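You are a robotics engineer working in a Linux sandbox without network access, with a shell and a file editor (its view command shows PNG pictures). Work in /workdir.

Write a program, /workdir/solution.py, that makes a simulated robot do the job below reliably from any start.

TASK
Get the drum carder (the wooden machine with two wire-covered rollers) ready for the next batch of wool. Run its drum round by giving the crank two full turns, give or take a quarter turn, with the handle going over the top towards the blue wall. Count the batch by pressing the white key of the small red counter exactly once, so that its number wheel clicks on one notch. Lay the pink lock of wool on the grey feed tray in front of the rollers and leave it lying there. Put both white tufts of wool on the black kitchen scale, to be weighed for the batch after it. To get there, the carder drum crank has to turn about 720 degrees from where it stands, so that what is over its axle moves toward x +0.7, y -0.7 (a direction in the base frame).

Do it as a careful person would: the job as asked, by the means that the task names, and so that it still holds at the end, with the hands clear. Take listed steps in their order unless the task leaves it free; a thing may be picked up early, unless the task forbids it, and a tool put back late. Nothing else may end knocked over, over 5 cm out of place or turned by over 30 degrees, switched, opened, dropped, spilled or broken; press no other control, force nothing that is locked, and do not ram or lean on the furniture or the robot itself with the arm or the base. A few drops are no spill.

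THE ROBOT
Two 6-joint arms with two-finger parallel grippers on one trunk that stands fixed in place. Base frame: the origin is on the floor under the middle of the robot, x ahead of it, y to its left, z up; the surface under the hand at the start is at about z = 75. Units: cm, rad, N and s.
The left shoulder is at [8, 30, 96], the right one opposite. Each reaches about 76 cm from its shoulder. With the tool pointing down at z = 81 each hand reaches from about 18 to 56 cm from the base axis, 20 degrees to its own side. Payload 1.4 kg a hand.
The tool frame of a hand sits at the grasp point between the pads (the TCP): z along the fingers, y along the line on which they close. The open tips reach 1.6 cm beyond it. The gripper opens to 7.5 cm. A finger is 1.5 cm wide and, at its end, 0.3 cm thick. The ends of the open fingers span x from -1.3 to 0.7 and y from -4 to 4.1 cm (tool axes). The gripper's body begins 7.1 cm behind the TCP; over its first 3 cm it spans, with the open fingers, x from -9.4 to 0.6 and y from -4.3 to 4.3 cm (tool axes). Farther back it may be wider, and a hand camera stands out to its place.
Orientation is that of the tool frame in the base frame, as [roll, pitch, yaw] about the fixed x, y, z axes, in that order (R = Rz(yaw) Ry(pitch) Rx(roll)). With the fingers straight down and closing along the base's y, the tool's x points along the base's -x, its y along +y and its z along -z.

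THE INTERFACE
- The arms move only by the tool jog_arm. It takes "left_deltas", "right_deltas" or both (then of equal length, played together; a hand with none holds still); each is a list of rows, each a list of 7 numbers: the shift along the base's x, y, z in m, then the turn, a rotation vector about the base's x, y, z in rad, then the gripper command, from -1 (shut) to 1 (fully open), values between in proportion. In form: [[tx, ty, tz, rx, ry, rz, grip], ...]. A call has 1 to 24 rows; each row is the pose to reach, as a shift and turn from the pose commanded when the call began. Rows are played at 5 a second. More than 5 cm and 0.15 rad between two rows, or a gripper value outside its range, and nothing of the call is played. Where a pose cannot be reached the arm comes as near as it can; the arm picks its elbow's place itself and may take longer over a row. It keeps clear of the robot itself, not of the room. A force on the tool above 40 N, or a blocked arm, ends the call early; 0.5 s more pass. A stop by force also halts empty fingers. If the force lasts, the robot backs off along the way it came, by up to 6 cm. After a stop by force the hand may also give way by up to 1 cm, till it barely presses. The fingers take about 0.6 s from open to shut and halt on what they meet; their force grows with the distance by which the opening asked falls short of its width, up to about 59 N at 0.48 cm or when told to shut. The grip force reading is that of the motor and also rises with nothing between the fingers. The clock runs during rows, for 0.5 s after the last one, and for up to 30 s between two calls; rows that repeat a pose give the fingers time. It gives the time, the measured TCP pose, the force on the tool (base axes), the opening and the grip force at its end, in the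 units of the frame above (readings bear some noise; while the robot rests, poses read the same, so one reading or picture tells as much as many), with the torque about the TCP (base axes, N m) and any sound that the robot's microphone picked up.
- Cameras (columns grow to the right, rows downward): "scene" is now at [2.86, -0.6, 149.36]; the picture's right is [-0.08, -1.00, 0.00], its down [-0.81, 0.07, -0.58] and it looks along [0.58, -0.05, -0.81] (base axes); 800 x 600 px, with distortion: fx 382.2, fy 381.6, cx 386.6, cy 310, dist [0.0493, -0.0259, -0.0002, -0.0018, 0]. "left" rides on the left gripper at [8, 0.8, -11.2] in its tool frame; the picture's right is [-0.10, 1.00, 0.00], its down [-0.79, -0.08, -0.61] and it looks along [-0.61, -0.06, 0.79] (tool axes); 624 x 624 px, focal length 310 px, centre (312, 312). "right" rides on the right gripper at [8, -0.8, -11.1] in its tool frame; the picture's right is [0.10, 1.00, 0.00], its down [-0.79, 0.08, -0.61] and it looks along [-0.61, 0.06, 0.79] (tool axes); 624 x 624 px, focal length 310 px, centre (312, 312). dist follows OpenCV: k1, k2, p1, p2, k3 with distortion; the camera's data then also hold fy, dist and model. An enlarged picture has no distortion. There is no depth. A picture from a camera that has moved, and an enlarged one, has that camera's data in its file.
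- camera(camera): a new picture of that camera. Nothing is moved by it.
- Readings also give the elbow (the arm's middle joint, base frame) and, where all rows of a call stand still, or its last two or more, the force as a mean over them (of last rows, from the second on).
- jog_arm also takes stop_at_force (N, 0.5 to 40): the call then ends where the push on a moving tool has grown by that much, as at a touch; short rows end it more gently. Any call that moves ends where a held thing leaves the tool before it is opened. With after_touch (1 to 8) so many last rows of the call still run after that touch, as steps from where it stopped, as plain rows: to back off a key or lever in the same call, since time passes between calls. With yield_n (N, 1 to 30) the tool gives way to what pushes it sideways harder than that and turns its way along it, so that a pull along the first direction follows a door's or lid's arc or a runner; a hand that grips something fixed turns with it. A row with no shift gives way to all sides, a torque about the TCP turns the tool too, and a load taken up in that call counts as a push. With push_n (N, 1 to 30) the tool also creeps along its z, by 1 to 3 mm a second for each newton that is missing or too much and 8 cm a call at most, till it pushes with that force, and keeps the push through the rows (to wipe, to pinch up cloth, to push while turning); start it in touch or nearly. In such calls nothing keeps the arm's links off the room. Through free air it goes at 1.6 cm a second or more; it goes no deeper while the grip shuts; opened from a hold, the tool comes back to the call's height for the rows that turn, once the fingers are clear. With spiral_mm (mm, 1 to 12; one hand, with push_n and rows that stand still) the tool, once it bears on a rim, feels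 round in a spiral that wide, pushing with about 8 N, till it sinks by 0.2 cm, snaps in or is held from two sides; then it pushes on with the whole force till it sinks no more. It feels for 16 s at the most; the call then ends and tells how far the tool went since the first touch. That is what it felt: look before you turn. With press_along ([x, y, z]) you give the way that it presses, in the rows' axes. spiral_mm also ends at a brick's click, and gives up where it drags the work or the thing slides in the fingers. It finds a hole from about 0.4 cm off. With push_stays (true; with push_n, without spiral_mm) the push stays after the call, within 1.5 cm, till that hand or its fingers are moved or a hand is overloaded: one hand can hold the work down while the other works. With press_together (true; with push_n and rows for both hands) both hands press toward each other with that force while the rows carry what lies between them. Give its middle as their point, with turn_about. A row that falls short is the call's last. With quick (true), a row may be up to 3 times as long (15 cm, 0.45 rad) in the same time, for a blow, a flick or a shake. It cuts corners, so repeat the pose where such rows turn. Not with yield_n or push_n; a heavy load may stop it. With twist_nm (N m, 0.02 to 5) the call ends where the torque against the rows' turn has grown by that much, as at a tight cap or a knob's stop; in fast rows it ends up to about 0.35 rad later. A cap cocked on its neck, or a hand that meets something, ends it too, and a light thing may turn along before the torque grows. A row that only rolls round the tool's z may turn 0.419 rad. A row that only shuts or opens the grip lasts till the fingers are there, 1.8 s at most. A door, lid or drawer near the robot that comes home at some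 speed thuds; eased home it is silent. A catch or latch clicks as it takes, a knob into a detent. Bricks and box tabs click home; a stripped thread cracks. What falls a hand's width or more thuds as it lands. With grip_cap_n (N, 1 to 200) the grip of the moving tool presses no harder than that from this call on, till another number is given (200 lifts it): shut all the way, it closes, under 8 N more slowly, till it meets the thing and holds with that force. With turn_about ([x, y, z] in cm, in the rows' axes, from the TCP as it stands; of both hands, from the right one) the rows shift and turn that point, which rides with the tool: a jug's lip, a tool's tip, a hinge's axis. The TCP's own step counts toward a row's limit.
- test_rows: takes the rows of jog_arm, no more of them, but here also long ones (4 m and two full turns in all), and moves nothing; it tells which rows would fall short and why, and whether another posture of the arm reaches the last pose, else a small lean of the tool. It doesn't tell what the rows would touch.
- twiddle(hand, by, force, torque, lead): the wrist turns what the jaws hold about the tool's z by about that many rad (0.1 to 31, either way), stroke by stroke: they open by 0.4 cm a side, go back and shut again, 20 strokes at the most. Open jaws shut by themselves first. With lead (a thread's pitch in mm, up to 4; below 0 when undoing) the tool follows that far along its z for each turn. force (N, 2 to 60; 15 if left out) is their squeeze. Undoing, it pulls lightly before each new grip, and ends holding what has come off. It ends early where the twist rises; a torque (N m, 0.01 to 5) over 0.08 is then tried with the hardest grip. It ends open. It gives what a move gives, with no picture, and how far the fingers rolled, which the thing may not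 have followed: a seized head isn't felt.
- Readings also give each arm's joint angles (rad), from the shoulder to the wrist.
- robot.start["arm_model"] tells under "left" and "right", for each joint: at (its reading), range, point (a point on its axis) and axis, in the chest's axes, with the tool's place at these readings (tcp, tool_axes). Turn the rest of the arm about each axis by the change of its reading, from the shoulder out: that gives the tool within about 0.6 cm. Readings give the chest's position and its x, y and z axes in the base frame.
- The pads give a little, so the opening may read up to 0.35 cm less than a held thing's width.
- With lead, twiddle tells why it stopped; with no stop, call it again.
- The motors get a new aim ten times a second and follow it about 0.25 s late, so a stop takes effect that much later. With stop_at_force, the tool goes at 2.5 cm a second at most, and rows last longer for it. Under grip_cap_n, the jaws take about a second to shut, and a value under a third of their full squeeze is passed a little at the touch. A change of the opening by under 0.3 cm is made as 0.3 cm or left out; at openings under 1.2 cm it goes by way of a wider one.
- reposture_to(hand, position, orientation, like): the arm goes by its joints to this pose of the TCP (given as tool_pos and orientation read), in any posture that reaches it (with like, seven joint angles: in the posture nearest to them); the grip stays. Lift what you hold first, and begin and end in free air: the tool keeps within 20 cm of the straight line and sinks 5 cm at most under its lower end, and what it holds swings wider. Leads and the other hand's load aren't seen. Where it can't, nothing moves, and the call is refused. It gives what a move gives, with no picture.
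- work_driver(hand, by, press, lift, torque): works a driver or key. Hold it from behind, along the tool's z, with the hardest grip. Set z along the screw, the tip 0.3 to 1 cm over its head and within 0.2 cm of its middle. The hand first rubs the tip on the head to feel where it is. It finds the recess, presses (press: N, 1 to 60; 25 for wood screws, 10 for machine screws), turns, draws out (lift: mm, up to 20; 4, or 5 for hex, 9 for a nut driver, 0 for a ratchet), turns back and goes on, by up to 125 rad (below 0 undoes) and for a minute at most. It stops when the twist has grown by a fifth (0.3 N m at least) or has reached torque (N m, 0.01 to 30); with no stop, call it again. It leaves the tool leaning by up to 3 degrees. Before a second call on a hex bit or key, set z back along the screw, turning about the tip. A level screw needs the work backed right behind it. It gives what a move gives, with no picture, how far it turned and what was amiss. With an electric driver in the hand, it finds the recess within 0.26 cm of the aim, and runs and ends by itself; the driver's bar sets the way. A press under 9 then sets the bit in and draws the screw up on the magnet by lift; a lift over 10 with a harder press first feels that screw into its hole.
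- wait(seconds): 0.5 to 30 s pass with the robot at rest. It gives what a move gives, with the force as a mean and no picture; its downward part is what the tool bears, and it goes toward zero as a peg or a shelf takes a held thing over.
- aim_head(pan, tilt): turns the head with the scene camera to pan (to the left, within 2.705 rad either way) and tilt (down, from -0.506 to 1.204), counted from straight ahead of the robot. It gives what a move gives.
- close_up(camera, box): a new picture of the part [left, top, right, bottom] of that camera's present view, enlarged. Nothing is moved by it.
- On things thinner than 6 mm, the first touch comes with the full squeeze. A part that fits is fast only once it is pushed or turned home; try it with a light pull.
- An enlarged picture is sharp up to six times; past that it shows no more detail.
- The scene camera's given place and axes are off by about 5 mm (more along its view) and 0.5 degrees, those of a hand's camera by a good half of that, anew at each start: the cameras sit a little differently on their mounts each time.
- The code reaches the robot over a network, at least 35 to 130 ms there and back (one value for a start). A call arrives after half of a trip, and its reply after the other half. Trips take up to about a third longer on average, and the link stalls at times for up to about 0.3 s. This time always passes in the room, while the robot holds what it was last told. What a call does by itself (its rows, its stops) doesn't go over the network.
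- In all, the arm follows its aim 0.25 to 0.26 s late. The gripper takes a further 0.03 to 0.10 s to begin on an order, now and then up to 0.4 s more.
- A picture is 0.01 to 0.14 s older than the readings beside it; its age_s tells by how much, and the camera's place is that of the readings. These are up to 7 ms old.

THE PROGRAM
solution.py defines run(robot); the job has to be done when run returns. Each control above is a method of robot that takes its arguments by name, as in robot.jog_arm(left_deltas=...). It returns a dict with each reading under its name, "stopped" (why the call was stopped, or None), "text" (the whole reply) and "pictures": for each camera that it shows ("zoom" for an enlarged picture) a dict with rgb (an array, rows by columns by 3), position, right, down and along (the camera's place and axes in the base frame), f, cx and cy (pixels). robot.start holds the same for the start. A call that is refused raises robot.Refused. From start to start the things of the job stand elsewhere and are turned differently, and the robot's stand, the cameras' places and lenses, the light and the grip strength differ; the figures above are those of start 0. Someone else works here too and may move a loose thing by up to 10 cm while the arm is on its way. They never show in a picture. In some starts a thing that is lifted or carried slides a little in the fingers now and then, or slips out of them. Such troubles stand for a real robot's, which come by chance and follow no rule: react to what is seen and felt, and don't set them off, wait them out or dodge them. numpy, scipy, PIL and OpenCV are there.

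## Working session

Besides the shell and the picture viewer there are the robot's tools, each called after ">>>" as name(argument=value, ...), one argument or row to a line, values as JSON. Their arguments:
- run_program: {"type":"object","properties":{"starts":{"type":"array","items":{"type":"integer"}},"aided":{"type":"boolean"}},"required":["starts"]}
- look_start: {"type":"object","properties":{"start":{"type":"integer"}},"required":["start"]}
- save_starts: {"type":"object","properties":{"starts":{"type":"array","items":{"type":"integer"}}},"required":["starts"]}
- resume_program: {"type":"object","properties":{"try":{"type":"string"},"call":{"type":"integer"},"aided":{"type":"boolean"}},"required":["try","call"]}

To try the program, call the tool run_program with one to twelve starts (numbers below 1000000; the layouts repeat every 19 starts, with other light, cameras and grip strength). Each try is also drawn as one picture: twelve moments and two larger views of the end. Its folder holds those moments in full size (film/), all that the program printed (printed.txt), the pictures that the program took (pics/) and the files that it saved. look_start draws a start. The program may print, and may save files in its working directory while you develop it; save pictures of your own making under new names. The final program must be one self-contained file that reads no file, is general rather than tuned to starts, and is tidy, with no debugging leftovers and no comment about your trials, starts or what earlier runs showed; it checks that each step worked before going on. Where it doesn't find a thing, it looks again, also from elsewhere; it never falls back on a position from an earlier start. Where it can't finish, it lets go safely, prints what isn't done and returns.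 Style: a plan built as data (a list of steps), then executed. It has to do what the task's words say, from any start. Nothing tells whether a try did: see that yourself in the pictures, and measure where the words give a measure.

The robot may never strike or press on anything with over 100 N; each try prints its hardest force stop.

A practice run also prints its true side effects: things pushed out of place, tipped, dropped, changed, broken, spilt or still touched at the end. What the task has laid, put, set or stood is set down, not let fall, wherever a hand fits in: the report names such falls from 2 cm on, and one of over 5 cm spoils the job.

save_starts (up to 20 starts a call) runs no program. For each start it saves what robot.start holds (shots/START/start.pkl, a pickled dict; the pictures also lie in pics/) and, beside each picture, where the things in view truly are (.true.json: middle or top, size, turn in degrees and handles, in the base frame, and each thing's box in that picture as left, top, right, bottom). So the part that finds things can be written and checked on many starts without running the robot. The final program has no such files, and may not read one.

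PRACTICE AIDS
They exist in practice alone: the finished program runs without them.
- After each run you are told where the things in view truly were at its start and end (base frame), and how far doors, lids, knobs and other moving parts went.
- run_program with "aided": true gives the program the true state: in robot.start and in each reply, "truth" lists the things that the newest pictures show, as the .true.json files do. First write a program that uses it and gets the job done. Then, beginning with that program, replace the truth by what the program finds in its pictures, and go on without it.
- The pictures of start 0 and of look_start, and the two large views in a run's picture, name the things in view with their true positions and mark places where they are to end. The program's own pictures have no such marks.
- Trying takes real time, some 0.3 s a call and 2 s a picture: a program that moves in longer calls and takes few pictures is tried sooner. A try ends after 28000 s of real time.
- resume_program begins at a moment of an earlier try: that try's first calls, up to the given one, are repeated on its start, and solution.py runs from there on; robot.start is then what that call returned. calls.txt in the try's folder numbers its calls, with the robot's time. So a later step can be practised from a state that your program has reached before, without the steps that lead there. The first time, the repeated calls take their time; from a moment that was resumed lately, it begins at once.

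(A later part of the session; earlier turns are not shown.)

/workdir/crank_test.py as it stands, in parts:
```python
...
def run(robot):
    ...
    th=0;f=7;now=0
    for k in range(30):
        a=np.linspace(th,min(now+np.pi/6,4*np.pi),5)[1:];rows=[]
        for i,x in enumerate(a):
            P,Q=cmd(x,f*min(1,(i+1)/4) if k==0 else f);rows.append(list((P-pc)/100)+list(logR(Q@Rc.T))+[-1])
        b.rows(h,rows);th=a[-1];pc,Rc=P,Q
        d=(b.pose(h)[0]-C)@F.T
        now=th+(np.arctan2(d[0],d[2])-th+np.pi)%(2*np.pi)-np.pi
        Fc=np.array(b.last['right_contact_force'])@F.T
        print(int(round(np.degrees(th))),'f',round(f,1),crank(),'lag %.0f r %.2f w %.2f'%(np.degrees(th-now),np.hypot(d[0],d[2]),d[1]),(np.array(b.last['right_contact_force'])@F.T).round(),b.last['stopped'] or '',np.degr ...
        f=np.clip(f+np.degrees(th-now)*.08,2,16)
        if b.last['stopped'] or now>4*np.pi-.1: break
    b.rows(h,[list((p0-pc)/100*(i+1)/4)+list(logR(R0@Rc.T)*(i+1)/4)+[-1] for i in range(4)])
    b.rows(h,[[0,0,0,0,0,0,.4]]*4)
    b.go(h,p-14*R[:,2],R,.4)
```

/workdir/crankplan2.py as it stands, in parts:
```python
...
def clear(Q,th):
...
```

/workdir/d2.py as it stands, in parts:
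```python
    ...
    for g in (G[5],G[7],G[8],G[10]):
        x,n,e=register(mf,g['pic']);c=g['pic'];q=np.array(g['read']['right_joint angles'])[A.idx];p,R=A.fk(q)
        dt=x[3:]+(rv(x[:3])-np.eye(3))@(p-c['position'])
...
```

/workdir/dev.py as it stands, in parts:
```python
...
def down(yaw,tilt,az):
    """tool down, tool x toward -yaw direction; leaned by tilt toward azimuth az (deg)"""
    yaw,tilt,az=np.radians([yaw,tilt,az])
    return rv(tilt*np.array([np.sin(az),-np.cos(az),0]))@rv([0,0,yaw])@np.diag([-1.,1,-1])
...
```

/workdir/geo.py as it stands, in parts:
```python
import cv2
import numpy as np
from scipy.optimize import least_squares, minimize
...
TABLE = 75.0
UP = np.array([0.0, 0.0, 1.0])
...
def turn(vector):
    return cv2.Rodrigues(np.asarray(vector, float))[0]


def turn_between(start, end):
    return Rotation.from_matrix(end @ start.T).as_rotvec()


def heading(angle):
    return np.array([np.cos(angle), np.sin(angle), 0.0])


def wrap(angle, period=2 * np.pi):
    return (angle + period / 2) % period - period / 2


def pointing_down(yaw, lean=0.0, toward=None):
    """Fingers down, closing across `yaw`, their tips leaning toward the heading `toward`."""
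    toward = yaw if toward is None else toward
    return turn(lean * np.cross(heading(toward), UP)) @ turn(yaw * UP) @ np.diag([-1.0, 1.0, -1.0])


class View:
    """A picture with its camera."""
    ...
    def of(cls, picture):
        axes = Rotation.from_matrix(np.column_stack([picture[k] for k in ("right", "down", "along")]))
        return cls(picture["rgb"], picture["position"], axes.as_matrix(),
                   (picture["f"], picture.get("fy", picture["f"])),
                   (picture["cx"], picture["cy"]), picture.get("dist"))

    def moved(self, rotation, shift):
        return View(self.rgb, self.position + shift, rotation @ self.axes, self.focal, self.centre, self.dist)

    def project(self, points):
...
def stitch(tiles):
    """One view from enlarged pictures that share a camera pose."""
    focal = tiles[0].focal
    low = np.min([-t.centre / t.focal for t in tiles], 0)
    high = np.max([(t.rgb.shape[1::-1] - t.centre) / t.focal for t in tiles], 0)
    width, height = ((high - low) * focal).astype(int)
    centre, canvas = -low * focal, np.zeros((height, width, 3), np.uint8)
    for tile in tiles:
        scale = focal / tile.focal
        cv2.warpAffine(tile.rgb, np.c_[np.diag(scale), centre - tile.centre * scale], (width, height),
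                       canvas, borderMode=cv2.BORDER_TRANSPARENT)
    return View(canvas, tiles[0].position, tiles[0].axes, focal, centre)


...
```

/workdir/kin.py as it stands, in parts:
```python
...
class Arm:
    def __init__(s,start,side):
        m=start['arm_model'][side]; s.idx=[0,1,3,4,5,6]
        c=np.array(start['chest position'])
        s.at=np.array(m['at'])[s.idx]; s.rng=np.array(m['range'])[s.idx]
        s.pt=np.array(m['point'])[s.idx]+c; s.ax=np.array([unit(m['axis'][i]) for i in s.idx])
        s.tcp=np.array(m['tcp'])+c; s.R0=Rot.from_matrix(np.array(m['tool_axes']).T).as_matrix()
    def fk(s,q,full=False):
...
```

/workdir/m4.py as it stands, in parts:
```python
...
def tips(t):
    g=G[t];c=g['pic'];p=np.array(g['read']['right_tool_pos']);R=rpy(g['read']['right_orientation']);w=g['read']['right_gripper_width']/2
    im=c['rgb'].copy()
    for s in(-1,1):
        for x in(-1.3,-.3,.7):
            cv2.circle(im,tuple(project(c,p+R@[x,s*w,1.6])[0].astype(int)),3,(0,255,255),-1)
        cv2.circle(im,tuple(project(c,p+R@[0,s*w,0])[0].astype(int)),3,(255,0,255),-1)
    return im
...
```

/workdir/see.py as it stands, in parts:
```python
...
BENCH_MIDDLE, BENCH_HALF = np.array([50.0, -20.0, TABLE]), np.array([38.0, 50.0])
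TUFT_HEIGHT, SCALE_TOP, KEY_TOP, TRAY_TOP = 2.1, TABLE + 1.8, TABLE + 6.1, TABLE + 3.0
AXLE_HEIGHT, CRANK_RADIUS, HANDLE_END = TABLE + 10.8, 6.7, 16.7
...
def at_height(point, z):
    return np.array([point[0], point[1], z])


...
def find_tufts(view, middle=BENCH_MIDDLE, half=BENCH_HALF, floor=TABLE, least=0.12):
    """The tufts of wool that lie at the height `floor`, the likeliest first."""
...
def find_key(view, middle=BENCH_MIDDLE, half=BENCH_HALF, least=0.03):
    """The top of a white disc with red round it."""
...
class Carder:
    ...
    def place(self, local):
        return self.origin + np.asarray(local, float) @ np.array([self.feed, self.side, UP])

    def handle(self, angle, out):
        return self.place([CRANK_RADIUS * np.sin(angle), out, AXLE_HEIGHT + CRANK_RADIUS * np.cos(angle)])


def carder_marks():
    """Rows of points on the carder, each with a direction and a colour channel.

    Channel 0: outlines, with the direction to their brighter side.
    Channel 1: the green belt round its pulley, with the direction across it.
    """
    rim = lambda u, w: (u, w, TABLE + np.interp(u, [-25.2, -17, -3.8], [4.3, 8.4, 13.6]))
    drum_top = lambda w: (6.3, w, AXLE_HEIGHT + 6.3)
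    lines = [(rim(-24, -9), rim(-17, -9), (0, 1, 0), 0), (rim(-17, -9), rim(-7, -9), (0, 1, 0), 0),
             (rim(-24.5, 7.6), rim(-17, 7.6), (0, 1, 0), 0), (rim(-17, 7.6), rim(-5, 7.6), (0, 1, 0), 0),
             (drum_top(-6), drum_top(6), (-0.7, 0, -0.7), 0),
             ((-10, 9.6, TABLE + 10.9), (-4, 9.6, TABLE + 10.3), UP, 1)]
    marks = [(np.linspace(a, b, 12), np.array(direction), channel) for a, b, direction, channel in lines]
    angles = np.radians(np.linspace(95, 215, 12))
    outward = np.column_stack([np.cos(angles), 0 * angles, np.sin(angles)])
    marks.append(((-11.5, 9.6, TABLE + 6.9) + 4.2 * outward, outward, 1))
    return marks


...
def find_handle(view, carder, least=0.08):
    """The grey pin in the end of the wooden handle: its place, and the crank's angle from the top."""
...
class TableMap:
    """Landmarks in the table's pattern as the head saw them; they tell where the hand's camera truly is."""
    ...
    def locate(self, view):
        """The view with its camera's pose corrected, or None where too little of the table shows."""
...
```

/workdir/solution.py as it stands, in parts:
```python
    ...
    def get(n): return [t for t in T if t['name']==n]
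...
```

View /workdir/tmp/a.png

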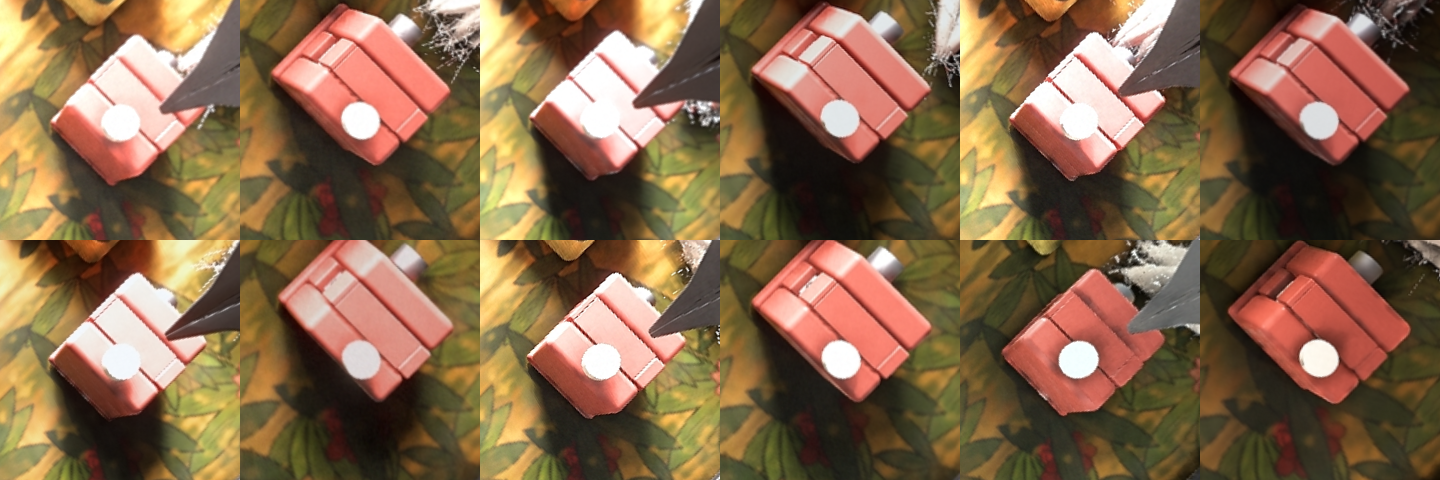

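```bash
cd /workdir; cat > act.py <<'EOF'
from see import *
#BEGIN
# ---------------------------------------------------------------- the arm

class Trouble(Exception):
    """An attempt went wrong; its step may be tried again."""


class Arm:
    """The right arm. Poses are true ones: the joint readings plus the offsets that its camera has shown."""
    JOINTS = [0, 1, 3, 4, 5, 6]
    STIFFNESS = np.array([80.0, 80.0, 80.0, 10.0, 10.0, 10.0])

    def __init__(self, robot):
        model, chest = robot.start["arm_model"]["right"], np.array(robot.start["chest position"])
        self.rest, self.limits, self.pivots, self.hinges = (
            np.array(model[key], float)[self.JOINTS] for key in ("at", "range", "point", "axis"))
        self.pivots += chest
        self.hinges /= np.linalg.norm(self.hinges, axis=1, keepdims=True)
        self.tcp = np.array(model["tcp"]) + chest
        self.tool = Rotation.from_matrix(np.array(model["tool_axes"]).T).as_matrix()
        self.robot, self.reply = robot, robot.start
        self.aim, self.offsets, self.opening = self.readings(), np.zeros(6), 7.5
        self.sounds = []

    def readings(self):
        return np.array(self.reply["right_joint angles"])[self.JOINTS]

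    def angles(self):
        return self.readings() + self.offsets

    def pose(self):
        return self.forward(self.angles())[:2]

    def width(self):
        return self.reply["right_gripper_width"]

    def forward(self, angles):
        """The TCP, the tool's axes and the Jacobian."""
        rotation, shift, pivots, hinges = np.eye(3), np.zeros(3), [], []
        for pivot, hinge, change in zip(self.pivots, self.hinges, angles - self.rest):
            pivots.append(rotation @ pivot + shift)
            hinges.append(rotation @ hinge)
            step = turn(hinges[-1] * change)
            rotation, shift = step @ rotation, step @ (shift - pivots[-1]) + pivots[-1]
        position, hinges = rotation @ self.tcp + shift, np.array(hinges)
        return position, rotation @ self.tool, np.vstack([np.cross(hinges, position - pivots).T, hinges.T])

    def solve(self, position, axes, seed=None, margin=0.03):
        """The angles that come nearest to a pose, and how far they fall short."""
        weights = np.array([1, 1, 1, 20, 20, 20.0])
        angles = np.array([self.bearing(position), 1.0, 1.5, 0.5, 1.57, 0.0]) if seed is None else seed
        for _ in range(60):
            at, facing, jacobian = self.forward(angles)
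            error = weights * np.r_[position - at, turn_between(facing, axes)]
            if np.linalg.norm(error) < 0.01:
                break
            jacobian = weights[:, None] * jacobian
            step = np.linalg.solve(jacobian.T @ jacobian + 2 * np.eye(6), jacobian.T @ error)
            angles = np.clip(angles + step * min(1, 0.3 / abs(step).max()),
                             *(self.limits + self.offsets[:, None] + (margin, -margin)).T)
        return angles, np.linalg.norm(error)

    def bearing(self, position):
        return np.arctan2(*(position - self.pivots[0])[1::-1])

    def reaches(self, position, axes):
        angles, shortfall = self.solve(position, axes, margin=0.1)
        return shortfall < 0.1 and angles[2] - self.offsets[2] > 0.45

    def play(self, aims, opening=None, **options):
        """Command these joint readings in turn; return why the arm stopped early, if it did."""
        self.opening = self.opening if opening is None else opening
        path = [self.aim]
        for aim in aims:
            aim = np.clip(aim, *self.limits.T)
            before, after = self.forward(path[-1]), self.forward(aim)
            parts = max(np.linalg.norm(after[0] - before[0]) / 4.5,
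                        np.linalg.norm(turn_between(before[1], after[1])) / 0.13)
            path += list(np.linspace(path[-1], aim, int(parts) + 2)[1:])
        for first in range(1, len(path), 24):
            part, (origin, facing, _) = path[first:first + 24], self.forward(self.aim)
            rows = [[*(at - origin) / 100, *turn_between(facing, axes), self.opening / 3.75 - 1]
                    for at, axes, _ in map(self.forward, part)]
            self.reply = self.robot.jog_arm(right_deltas=np.array(rows).tolist(), **options)
            self.aim = part[-1]
            self.sounds.append(self.reply.get("heard") or "")
            stop = self.reply["stopped"] or ("out of reach" if "out of reach" in self.reply["text"] else None)
            if stop:
                say("STOP", stop[:90], self.pose()[0], self.reply["right_contact_force"])  #DBG
                self.aim = self.readings()
                return stop
        return None

    def move(self, position, axes=None, opening=None, step=4.0, lag=0.0):
        """Go in a straight line; `lag` is added to every joint's command."""
        angles, (start, facing) = self.angles(), self.pose()
        first, last = angles, self.solve(position, facing if axes is None else axes)[0]
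        count = int(max(np.linalg.norm(position - start) / step, abs(last - first).max() / 0.12)) + 1
        aims = []
        for share in np.arange(1, count + 1) / count:
            between = first + share * (last - first)
            angles = self.solve(start + share * (self.forward(last)[0] - start), self.forward(between)[1], between)[0]
            aims.append(angles - self.offsets + lag)
        stop = self.play(aims, opening)
        if stop:
            raise Trouble(stop)

    def creep(self, position, axes, tolerance=0.25, step=1.0, tries=5):
        """Go slowly to a pose nearby, and make up for the sag and the friction of the joints."""
        self.move(position, axes, step=step, lag=self.aim - self.readings())
        target = self.solve(position, axes, self.angles())[0]
        for n in range(tries):
            if np.linalg.norm(self.pose()[0] - position) < tolerance:
                break
            stop = self.play([self.aim + target - self.angles()])
            if stop:
                raise Trouble(stop)
        say("creep", n if tries else 0, self.pose()[0] - position)  #DBG

    def grip(self, opening, force=None):
        options = {} if force is None else {"grip_cap_n": force}
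        self.play([self.aim] * (7 if opening == 0 else 3), opening, **options)

    def corrected(self, view):
        """A view of the hand's camera, moved from where the readings put it to where it truly is."""
        (read, read_axes, _), (true, true_axes) = self.forward(self.readings()), self.pose()
        rotation = true_axes @ read_axes.T
        return view.moved(rotation, true + rotation @ (view.position - read) - view.position)

    def calibrate(self, believed, located):
        position, axes = self.pose()
        rotation = located.axes @ believed.axes.T
        angles = self.solve(located.position + rotation @ (position - believed.position), rotation @ axes,
                            self.angles(), margin=-0.3)[0]
        self.offsets = angles - self.readings()
        say("calib", self.pose()[0] - position, np.degrees(self.offsets).round())  #DBG


# ---------------------------------------------------------------- the crank

class CrankGrip:
    """Carries the crank's handle round its circle with the hand's orientation fixed.

    The fingers lie above and below the handle and form a slot. Where the circle runs across the
    slot they push the handle as a loose cage; where it runs along the slot they hold it lightly.
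    The handle turns in the fingers and rolls along them, so its depth in the slot is tracked too.
    """
    DIP, SLANT, OUT = np.radians(17), np.radians(39), 15.2
    STEP, PLAY, SQUEEZE, HANDLE_RADIUS = np.radians(18), 0.6, 8, 1.0

    def __init__(self, arm, carder):
        self.arm, self.carder = arm, carder
        self.slot = np.cos(self.DIP) * carder.feed - np.sin(self.DIP) * UP
        self.normal = np.sin(self.DIP) * carder.feed + np.cos(self.DIP) * UP
        along = np.cos(self.SLANT) * self.slot - np.sin(self.SLANT) * carder.side
        self.axes = np.column_stack([np.cross(-self.normal, along), -self.normal, along])
        self.centre = carder.place([0, self.OUT, AXLE_HEIGHT]) + 0.5 * self.axes[:, 0]
        self.angle, self.depth, self.lag, self.holding = 0.0, 0.0, np.zeros(6), False
        self.pushes = [2.2, 2.8, 3.0, 4.2]

    def point(self, angle, depth=0.0, across=0.0):
        phase = angle - self.DIP
        return (self.centre + (CRANK_RADIUS * np.sin(phase) + depth) * self.slot
                + (CRANK_RADIUS * np.cos(phase) + across) * self.normal)

    def sight(self, pin, angle):
        """Take the handle's place and angle from a picture."""
        self.angle += wrap(angle - self.angle)
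        self.centre += pin - self.carder.handle(self.angle, HANDLE_END) - self.shift()

    def shift(self):
        return self.centre - self.carder.place([0, self.OUT, AXLE_HEIGHT]) - 0.5 * self.axes[:, 0]

    def best_depth(self, angle):
        """Shallow where the handle is about to roll inward, deep where it is about to roll out."""
        return np.interp(np.degrees(angle - self.DIP) % 360,
                         [0, 45, 75, 105, 135, 180, 225, 315, 360], [0, 0.3, 0, 0, 0.5, 0.1, -0.1, -0.3, 0])

    def hold(self):
        self.arm.grip(0, self.SQUEEZE)
        self.holding = True
        if not 1.6 < self.arm.width() < 2.5:
            raise Trouble("the crank's handle is not between the fingers")

    def recentre(self):
        self.arm.play([self.arm.readings() + self.lag] * 2, 4.0)
        self.holding = False
        self.arm.creep(self.point(self.angle, self.best_depth(self.angle)), self.axes, 0.35, tries=3)
        self.depth = (self.arm.pose()[0] - self.point(self.angle)) @ self.slot

    def advance(self, limit):
        """One short stroke, with the soft joints wound up by the push that the crank needs."""
        arm, goal = self.arm, min(self.angle + self.STEP, limit)
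        phase = (self.angle + goal) / 2 - self.DIP
        quarter = int(round(phase / (np.pi / 2))) % 4
        roll, cage = [(self.HANDLE_RADIUS, 0), (0, -1), (-self.HANDLE_RADIUS, 0), (0, 1)][quarter]
        if not cage and not self.holding:
            self.hold()
        self.holding = not cage
        across = cage * self.PLAY / 2
        depth = self.best_depth(goal) if cage else self.depth + roll * (goal - self.angle)
        aims, angles = [], arm.angles()
        for share in (1 / 3, 2 / 3, 1):
            angle = self.angle + share * (goal - self.angle)
            point = self.point(angle, self.depth + share * (depth - self.depth), across)
            angles = arm.solve(point, self.axes, angles)[0]
            way = cage * self.normal if cage else np.cos(angle) * self.carder.feed - np.sin(angle) * UP
            torques = arm.forward(angles)[2][:3].T @ (self.pushes[quarter] * way) / 100
            aims.append(angles - arm.offsets + self.lag + torques / arm.STIFFNESS)
        stop = arm.play(aims, 2 * self.HANDLE_RADIUS + self.PLAY if cage else 0)
        position = arm.pose()[0]

        def misfit(angle):
            miss = position - self.point(angle, depth if cage else self.depth + roll * (angle - self.angle), across)
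            return np.hypot(miss @ self.slot / (1.0 if cage else 0.3), miss @ self.normal / (0.2 if cage else 0.4))

        self.angle = min(self.angle + np.radians(np.arange(-10, 50, 0.5)), key=misfit)
        miss = position - self.point(self.angle)
        self.depth = miss @ self.slot
        self.pushes[quarter] = np.clip(self.pushes[quarter] + 3.5 * (goal - self.angle), 0.5, 9)
        say("%d>%d" % (np.degrees(goal), np.degrees(self.angle)), truth_crank(arm.robot), "HC"[abs(cage)], "d%.1f n%.1f w%.1f f%.1f g%.2f" % (self.depth, miss @ self.normal, miss @ self.carder.side, self.pushes[quarter], arm.width()))  #DBG
        if (stop and "left the tool" not in stop) or arm.width() < 1.4:
            raise Trouble(stop or "the crank's handle slipped out")
        if self.angle < limit - 0.1 and max(abs(self.depth - self.best_depth(self.angle)),
                                            abs(miss @ self.carder.side)) > 0.7:
            self.recentre()

    def turn_to(self, limit):
        self.hold()
        self.centre += ((self.arm.pose()[0] - self.point(self.angle)) @ self.normal) * self.normal
        self.depth = (self.arm.pose()[0] - self.point(self.angle)) @ self.slot
        progress = [self.angle]
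        while self.angle < limit - 0.1:
            self.advance(limit)
            progress.append(self.angle)
            if len(progress) > 8 and progress[-1] - progress[-8] < 0.1:
                raise Trouble("the crank does not turn")


# ---------------------------------------------------------------- the job

PARK = np.array([24.0, -48.0, 100.0]), pointing_down(np.radians(-45), np.radians(15))
HEAD_POSES = [(-0.25, 0.9), (-0.1, 1.0), (-0.4, 0.8)]
CLEAR_HEIGHT, CARRY_HEIGHT, FINGER_TIP, PINK = TABLE + 16, TABLE + 10, 1.6, 0.085
HAND_OUTLINE = np.array([(x, side * y, z) for side in (-1, 0, 1) for x, y, z in (
    (0.6, 3.0, 1.0), (0.6, 4.0, -2.0), (0.6, 5.0, -5.5), (-2.0, 3.5, 0.0), (-4.0, 4.0, -2.0),
    (-6.0, 4.5, -3.8), (-9.4, 4.3, -5.5), (9.3, 2.0, -11.0))])


def lowest_tip(axes, opening):
    """How far the lowest corner of the fingertips lies under the TCP."""
    return max(-axes[2] @ (x, y, FINGER_TIP) for x in (-1.0, 0.65) for y in (-opening / 2, opening / 2))


class Job:
    def __init__(self, robot):
        self.robot, self.arm = robot, Arm(robot)
        self.view = self.map = self.carder = self.crank = self.put_back = None
        self.fresh, self.laid = False, []

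    # -- looking

    def survey(self, head=HEAD_POSES[0]):
        """Move the arm out of sight and take a sharp picture of the whole bench with the head."""
        self.travel(*PARK)
        self.robot.aim_head(pan=head[0], tilt=head[1])
        wide = View.of(self.robot.camera(camera="scene")["pictures"]["scene"])
        size = np.array(wide.rgb.shape[1::-1])
        corners = wide.project([[20, 25, TABLE], [20, -55, TABLE], [85, -52, TABLE], [70, 28, TABLE], [90, -20, 97]])
        low, high = np.maximum(corners.min(0), 0), np.minimum(corners.max(0), size)
        half = (high - low) / 2
        self.view = stitch([self.close_up("scene", np.clip([start - 4, start + half + 4], 0, size))
                            for start in low + half * [[0, 0], [0, 1], [1, 0], [1, 1]]])
        self.map, self.fresh = TableMap(self.view), True
        keep("survey", self.view)  #DBG

    def close_up(self, camera, box):
        return View.of(self.robot.close_up(camera=camera, box=[int(v) for v in np.ravel(box)])["pictures"]["zoom"])

    def hand_view(self):
        """A picture from the hand; the table's pattern in it corrects the arm's readings."""
        view = self.arm.corrected(View.of(self.robot.camera(camera="right")["pictures"]["right"]))
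        located = self.map.locate(view)
        keep("hand", located or view)  #DBG
        if located is None:
            say("NOREG")  #DBG
            return view, False
        self.arm.calibrate(view, located)
        return located, True

    def views(self):
        """The bench from the head, then from the hand high above it, then from the head turned."""
        if not self.fresh:
            self.survey()
        yield self.view
        for y in (5.0, -15.0, -35.0):
            position = np.array([38.0, y, TABLE + 20])
            self.travel(position, pointing_down(self.arm.bearing(position), np.radians(15)), 7.5)
            yield self.hand_view()[0]
        for head in HEAD_POSES[1:]:
            self.survey(head)
            yield self.view

    def find(self, name, finder):
        for view in self.views():
            found = finder(view)
            if found is not None:
                return found
            say("not seen", name)  #DBG
        raise Trouble(f"{name} is not to be seen")

    def travel(self, position, axes, opening=None, height=CLEAR_HEIGHT):
        """Rise clear of the things on the bench, cross over and come down."""
        here = self.arm.pose()[0]
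        if np.linalg.norm(position - here) > 3:
            self.fresh = False
        if here[2] < height - 2:
            self.arm.move(at_height(here, height))
        if position[2] < height - 2:
            self.arm.move(at_height(position, height), axes, opening)
        self.arm.move(position, axes, opening)

    # -- the crank

    def sight_handle(self, distance):
        crank = self.crank
        self.travel(crank.point(crank.angle) - distance * crank.axes[:, 2], crank.axes, 5.5, height=0)
        view, located = self.hand_view()
        found = find_handle(view, self.carder)
        if found is None or not (located or distance < 10):
            raise Trouble("the crank's handle is not to be seen")
        crank.sight(*found[:2])
        say("handle", np.degrees(found[1]).round(), crank.shift(), round(found[2], 2))  #DBG

    def turn_crank(self, turns):
        arm = self.arm
        if self.crank is None:
            self.carder = self.find("the carder", find_carder)[0]
            self.crank, self.crank_goal = CrankGrip(arm, self.carder), None
        crank = self.crank
        self.sight_handle(14)
        if self.crank_goal is None:
            self.crank_goal = crank.angle + turns * 2 * np.pi
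        if self.crank_goal - crank.angle > np.radians(30):
            try:
                self.sight_handle(8)
                arm.creep(crank.point(crank.angle) - 4 * crank.axes[:, 2], crank.axes, 0.4)
                arm.creep(crank.point(crank.angle, crank.best_depth(crank.angle)), crank.axes)
                crank.lag = arm.aim - arm.readings()
                crank.turn_to(self.crank_goal)
            finally:
                arm.play([arm.readings() + crank.lag] * 3, 5.5)
                arm.move(arm.pose()[0] - 8 * crank.axes[:, 2], step=2, lag=crank.lag)
            self.sight_handle(14)
        if abs(self.crank_goal - crank.angle) > np.radians(45):
            raise Trouble("the crank has not ended where it should")

    # -- the counter

    def press_key(self):
        arm = self.arm
        key = self.find("the counter's key", find_key)[0]
        yaw = arm.bearing(key)
        axes = next((axes for axes in (pointing_down(yaw, lean) for lean in np.radians([0, 10, 20, 30]))
                     if arm.reaches(key + 6 * UP, axes)), None)
        if axes is None:
            raise Trouble("the counter's key is out of reach")
        self.travel(key - axes @ (2.0, 0, 9.0), axes, 0)
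        for distance in (None, 4.5):
            if distance:
                arm.creep(key - axes @ (0, 0, distance), axes, 0.2)
            view, located = self.hand_view()
            middle = np.clip(view.project(key), 70, np.array(view.rgb.shape[1::-1]) - 70)
            near = arm.corrected(self.close_up("right", [middle - 70, middle + 70]))
            keep("key", near)  #DBG
            found = find_key(near, key, 3.0)
            say("key", None if found is None else (found[0] - key, round(found[1], 2)))  #DBG
            if found is None or not (located or distance):
                raise Trouble("the counter's key is not where it was")
            key = found[0]
        touch = key + lowest_tip(axes, 0) * UP
        arm.creep(touch + 0.8 * UP, axes, 0.2)
        arm.sounds.clear()
        lag = arm.aim - arm.readings()
        try:
            for depth in np.arange(-0.4, 3.0, 0.3):
                clicked = any("click" in sound for sound in arm.sounds)
                arm.move(touch - depth * UP, axes, lag=lag)
                say("press %.1f" % depth, arm.pose()[0] - touch, arm.sounds[-1])  #DBG
                if clicked or touch[2] - arm.pose()[0][2] > 1.3:
                    break
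        finally:
            self.counted = any("click" in sound for sound in arm.sounds)
            arm.move(touch + 6 * UP, axes, step=1.5)
        if not self.counted:
            raise Trouble("the counter did not click")

    # -- the wool

    def tufts(self, view, scale):
        """The tufts in a view, each at the height of what it lies on."""
        found = []
        for floor, lies_there, middle, half in (
                (TRAY_TOP, self.on_tray, self.carder.place([-20, 0, 0]), 14),
                (SCALE_TOP, lambda point: on_scale(point, scale), scale[0], 18),
                (TABLE, lambda point: not self.on_tray(point) and not on_scale(point, scale), BENCH_MIDDLE, BENCH_HALF)):
            found += [tuft for tuft in find_tufts(view, middle, half, floor) if lies_there(tuft.middle)
                      and all(np.linalg.norm((tuft.middle - other.middle)[:2]) > 2.8 for other in found)]
        say("tufts", *["%s %d p%.2f s%.2f" % (t.middle.round(1), np.degrees(t.yaw), t.pinkness, t.score) for t in found])  #DBG
        return found

    def on_tray(self, point):
        offset = point - self.carder.origin
        return -25.4 < offset @ self.carder.feed < -13 and abs(offset @ self.carder.side) < 7.6

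    def is_laid(self, tuft):
        return any(np.linalg.norm(tuft.middle - spot) < 2.5 for spot in self.laid)

    def choose_grasp(self, tuft, wanted_lean, obstacle):
        """The reachable hand pose across a tuft that leans most nearly as wanted and clears the counter."""
        options, bearing = [], self.arm.bearing(tuft.middle)
        for yaw, lean, aside in product((tuft.yaw, tuft.yaw + np.pi), np.radians(np.arange(-10, 36, 5)),
                                        np.radians([0, -8, 8, -16, 16])):
            axes = turn(aside * heading(yaw)) @ pointing_down(yaw, lean)
            position = tuft.middle - 0.8 * axes[:, 2]
            position[2] = tuft.middle[2] - TUFT_HEIGHT / 2 + 0.35 + lowest_tip(axes, 5)
            outline = position + HAND_OUTLINE @ axes.T
            gap = np.maximum(np.linalg.norm((outline - obstacle)[:, :2], axis=1) - 5.0, outline[:, 2] - KEY_TOP).min()
            cost = abs(lean - wanted_lean) + 2 * abs(aside) + 0.2 * abs(wrap(yaw - bearing)) + 0.3 * max(1.5 - gap, 0)
            options.append((cost, position, axes))
        return self.first_reachable(options, "the wool")

    def choose_release(self, tuft, grasp, spot, yaw):
        """The reachable hand pose that lays a tuft on a spot, as level and as nearly along `yaw` as can be."""
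        options, (position, axes) = [], grasp
        outward = np.cross(heading(self.arm.bearing(spot)), UP)
        for flip, skew, tilt in product((0, np.pi), np.radians([0, -15, 15, -30, 30]), np.radians(np.arange(0, 41, 4))):
            change = turn(tilt * outward) @ turn((yaw + flip + skew - tuft.yaw) * UP)
            at = spot + change @ (position - tuft.middle) + (2.5 * abs(change @ heading(tuft.yaw))[2] - 0.2) * UP
            turned = abs(wrap(yaw + flip + skew + np.pi - np.arctan2(*axes[1::-1, 0]) + tuft.yaw * 0))
            options.append((tilt + 0.5 * abs(skew), at, change @ axes))
        return self.first_reachable(options, "the place for the wool")

    def first_reachable(self, options, name):
        for _, position, axes in sorted(options, key=lambda option: option[0]):
            if self.arm.reaches(position, axes) and self.arm.reaches(position + 3 * UP, axes):
                return position, axes
        raise Trouble(f"{name} is out of reach")

    def pick(self, tuft, lean, obstacle):
        arm = self.arm
        position, axes = self.choose_grasp(tuft, lean, obstacle)
        self.travel(position - axes @ (2.5, 0, 10.0), axes, 5.0)
        view, located = self.hand_view()
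        near = [other for other in find_tufts(view, tuft.middle, 13, tuft.middle[2] - TUFT_HEIGHT / 2, 0.08)
                if np.linalg.norm(other.middle - tuft.middle) < 2.0]
        say("near", *["%s %d s%.2f" % ((t.middle - tuft.middle).round(1), np.degrees(wrap(t.yaw - tuft.yaw, np.pi)), t.score) for t in near])  #DBG
        if not near or not located:
            raise Trouble("the wool is not where it was")
        tuft = near[0]
        position, axes = self.choose_grasp(tuft, lean, obstacle)
        say("grasp", position, axes[:, 2])  #DBG
        return tuft, (position, axes)

    def carry(self, tuft, lean, spot, yaw):
        """Pick a tuft up and set it down on a spot."""
        arm = self.arm
        obstacle = self.find("the counter's key", find_key)[0]
        tuft, (position, axes) = self.pick(tuft, lean, obstacle)
        self.choose_release(tuft, (position, axes), spot, yaw)
        arm.move(position + 4.5 * UP, axes)
        arm.creep(position + 3 * UP, axes, 0.3)
        arm.creep(position, axes, 0.3, tries=2)
        arm.grip(0, 12)
        grasp = self.put_back = arm.pose()
        say("shut", arm.width(), grasp[0] - position)  #DBG
        self.check_held()
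        arm.move(at_height(position, CARRY_HEIGHT), axes, step=2)
        self.check_held()
        position, axes = self.choose_release(tuft, grasp, spot, yaw)
        self.travel(at_height(position, max(CARRY_HEIGHT, position[2] + 4)), axes, height=CARRY_HEIGHT)
        self.hand_view()
        position, axes = self.choose_release(tuft, grasp, spot, yaw)
        say("release", position, axes[:, 2])  #DBG
        arm.creep(position + 2.5 * UP, axes, 0.4)
        arm.creep(position, axes, 0.4, tries=2)
        self.check_held()
        say("down", arm.reply["right_contact_force"], truth_wool(self.robot))  #DBG
        arm.grip(4.6)
        self.put_back = None
        self.laid.append(spot)
        arm.move(arm.pose()[0] + 4 * UP, step=1.5, lag=arm.aim - arm.readings())

    def check_held(self):
        if self.arm.width() < 0.8:
            raise Trouble("there is no wool in the fingers")

    def lay_pink_lock(self):
        spot = self.carder.place([-21.8, 0.7, TRAY_TOP + TUFT_HEIGHT / 2])
        scale = self.find("the scale", find_scale)
        pink = lambda view: max((tuft for tuft in self.tufts(view, scale) if tuft.pinkness > PINK),
                                key=lambda tuft: tuft.score, default=None)
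        lock = self.find("the pink lock", pink)
        if not self.is_laid(lock):
            self.carry(lock, np.radians(30), spot, self.carder.yaw + np.pi / 2)
            if not self.is_laid(self.find("the pink lock", pink)):
                raise Trouble("the pink lock does not lie on the tray")

    def white_tufts(self):
        scale = self.find("the scale", find_scale)

        def both(view):
            white = sorted((tuft for tuft in self.tufts(view, scale) if tuft.pinkness <= PINK), key=lambda t: -t.score)
            return white[:2] if len(white) >= 2 else None

        white = self.find("one of the white tufts", both)
        done = [tuft for tuft in white if self.is_laid(tuft) and on_scale(tuft.middle, scale)]
        return scale, done, [tuft for tuft in white if tuft not in done]

    def weigh_white_tufts(self, count):
        (pan, yaw, _), done, waiting = self.white_tufts()
        if len(done) < count:
            tuft = min(waiting, key=lambda tuft: np.linalg.norm(tuft.middle - pan))
            other = next(other for other in done + waiting if other is not tuft)
            spot = max((pan + along * heading(yaw) + TUFT_HEIGHT / 2 * UP for along in (-2.9, 2.9)),
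                       key=lambda spot: np.linalg.norm(spot - other.middle))
            self.carry(tuft, np.radians(5), spot, yaw + np.pi / 2)
            if len(self.white_tufts()[1]) < count:
                raise Trouble("the white tuft does not lie on the scale")

    def let_go(self):
        """After a mishap: set down whatever is still held, and open the hand."""
        arm, place, self.put_back = self.arm, self.put_back, None
        if place is not None:
            if arm.width() > 0.8:
                self.travel(*place, height=CARRY_HEIGHT)
            arm.grip(5.0)


def on_scale(point, scale):
    pan, yaw = scale[:2]
    return abs((point - pan) @ heading(yaw) + 1.9) < 11 and abs((point - pan) @ heading(yaw + np.pi / 2)) < 8.5


PLAN = [
    ("turn the crank two full turns", Job.turn_crank, {"turns": 2}),
    ("press the counter's key once", Job.press_key, {}),
    ("lay the pink lock on the feed tray", Job.lay_pink_lock, {}),
    ("put the first white tuft on the scale", Job.weigh_white_tufts, {"count": 1}),
    ("put the second white tuft on the scale", Job.weigh_white_tufts, {"count": 2}),
]
ATTEMPTS = 5


def run(robot):
    job = Job(robot)
    for index, (name, action, arguments) in enumerate(PLAN):
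        for _ in range(ATTEMPTS):
            try:
                action(job, **arguments)
                break
            except (Trouble, robot.Refused) as trouble:
                print(f"{name}: {trouble}")
                job.let_go()
        else:
            print("Not done: " + "; ".join(step[0] for step in PLAN[index:]))
            return
    print("All steps are done.")
EOF
cat > dbg.py <<'EOF'
import pickle as _pk
np.set_printoptions(precision=1,suppress=True,linewidth=250)
_N=[0]
def say(*a):
    with open('trace.txt','a') as f: print(*a,file=f)
def keep(tag,v):
    _N[0]+=1;d=dict(v.__dict__);d['rgb']=cv2.imencode('.png',v.rgb)[1];_pk.dump(d,open('v%02d_%s.pkl'%(_N[0],tag),'wb'))
def truth_crank(robot):
    if 'truth' not in robot.start: return ''
    return [round(t['now']) for t in robot.camera(camera='right').get('truth',[]) if 'drum crank' in t['name']]
def truth_wool(robot):
    if 'truth' not in robot.start: return ''
    return [(t['centre'],t['tilt']) for t in robot.camera(camera='right').get('truth',[]) if 'wool' in t['name']]
EOF
cat > build.py <<'EOF'
import sys
final=len(sys.argv)>1
g=open('geo.py').read().replace('import cv2\n','from itertools import product\n\nimport cv2\n',1)
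s=open('head.txt').read()+g+'\n\n'+open('see.py').read().split('#BEGIN\n')[1]+'\n\n'+open('act.py').read().split('#BEGIN\n')[1]
if final: s=''.join(l for l in s.splitlines(True) if not l.rstrip().endswith('#DBG'))
else: s+='\n\n'+open('dbg.py').read()
open('solution.py','w').write(s)
EOF
echo '"""Gets the drum carder ready."""' > head.txt
sed -i '/turned = abs(wrap(yaw + flip/d' act.py
python build.py && python -c "import solution"
```

```text
(no output)
```

>>> run_program(
  starts=[4],
  aided=true,
)

```text
start 4: the program ran to its end; ended at 203 s after 188 calls; force stops 4, the hardest at 40 N; side effects: none; picture: runs/017_start4/film.png
truly, at the start (base frame, cm): carder drum crank middle [79.5, -20.2, 85.8], turned to 0.0 degrees (shut 0.0, open 360.0); counter key middle [29.8, -15.4, 80.7], slid to -0.0 (shut 0.0, open 0.5); lock of wool middle [36.4, 10.3, 76.0], turned -135.0 degrees; feed tray of the carder top [63.8, -4.4, 78.0], turned -135.0 degrees; lock of wool middle [40.5, 4.3, 76.0], turned 49.0 degrees; kitchen scale pan top [45.1, -33.8, 76.8], turned -135.0 degrees; wisp of wool middle [38.0, -9.1, 76.1], turned -47.0 degrees; number wheel middle [31.1, -13.6, 77.7], turned to -0.0 degrees (shut 0.0, open 360.0); row counter middle [31.1, -14.1, 77.5], turned -135.0 degrees; kitchen scale tare button middle [33.9, -30.3, 76.9], slid to -0.0 (shut 0.0, open 0.2); sponge middle [29.0, -2.1, 76.6]; kitchen scale middle [43.8, -32.5, 75.9], turned -135.0 degrees; sanding block middle [48.8, 17.7, 76.5], turned -45.0 degrees; index card middle [23.7, -42.1, 75.0], turned -135.0 degrees; wire drum brush middle [47.0, 3.2, 76.1], turned -135.0 degrees; ink pad middle [34.6, -51.6, 75.8], turned -135.0 degrees
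truly, at the end (base frame, cm): carder drum crank middle [79.5, -20.2, 85.8], turned to 716.0 degrees (shut 0.0, open 360.0); counter key middle [29.8, -15.4, 80.7], slid to -0.0 (shut 0.0, open 0.5); lock of wool middle [64.7, -4.8, 79.0], turned -135.0 degrees; feed tray of the carder top [63.8, -4.4, 78.0], turned -135.0 degrees; lock of wool middle [40.5, 4.3, 76.0], turned 49.0 degrees; wisp of wool middle [38.0, -9.1, 76.1], turned -47.0 degrees; carder feed roller middle [70.8, -12.5, 81.6], turned to 143.2 degrees (shut 0.0, open 360.0); wire drum brush middle [47.0, 3.2, 76.1], turned -135.0 degrees; number wheel middle [31.1, -13.6, 77.7], turned to 35.7 degrees (shut 0.0, open 360.0); row counter middle [31.1, -14.1, 77.5], turned -135.0 degrees; sanding block middle [48.8, 17.7, 76.5], turned -45.0 degrees; kitchen scale middle [43.8, -32.5, 75.9], turned -135.0 degrees; sponge middle [29.0, -2.1, 76.6]; kitchen scale tare button middle [33.9, -30.3, 76.9], slid to -0.0 (shut 0.0, open 0.2); mister trigger middle [69.9, -40.4, 92.6], turned to -0.0 degrees (shut 0.0, open 20.0); top notions cabinet drawer middle [43.7, -2.7, 53.7], slid to 0.0 (shut 0.0, open 31.5)
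truly, parts that move: carder drum crank turns from 0 (shut) to 360 (open) degrees: 0 at the start, 0 to 716 on the way, 716 at the end; counter key slides from 0 (shut) to 5 (open) mm: -0 at the start, -0 to 5 on the way, -0 at the end; number wheel turns from 0 (shut) to 360 (open) degrees: -0 at the start, -0 to 35.7 on the way, 35.7 at the end; kitchen scale tare button slides from 0 (shut) to 2 (open) mm: -0 at the start, -0 to -0 on the way, -0 at the end; winder crank turns from 0 (shut) to 360 (open) degrees: 0 at the start, 0 to 0 on the way, 0 at the end; mister trigger turns from 0 (shut) to 20 (open) degrees: -0 at the start, -0 to -0 on the way, -0 at the end; carder feed roller turns from 0 (shut) to 360 (open) degrees: 0 at the start, 0 to 143.2 on the way, 143.2 at the end; top notions cabinet drawer slides from 0 (shut) to 315 (open) mm: 0 at the start, 0 to 0 on the way, 0 at the end
lay the pink lock on the feed tray: there is no wool in the fingers
lay the pink lock on the feed tray: stopped in row 4 (right hand): the force on the tool passed its limit at 40 N (the readings are from after the stop); the commanded pose is now the measured one
lay the pink lock on the feed tray: stopped in row 3 (right hand): the force on the tool passed its limit at 40 N (the readings are from after the stop); the commanded pose is now the measured one
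lay the pink lock on the feed tray: stopped in row 3 (right hand): the force on the tool passed its limit at 40 N (the readings are from after the stop); the commanded pose is now the measured one
lay the pink lock on the feed tray: stopped in row 3 (right hand): the force on the tool passed its limit at 40 N (the readings are from after the stop); the commanded pose is now the measured one
Not done: lay the pink lock on the feed tray; put the first white tuft on the scale; put the second white tuft on the scale
```

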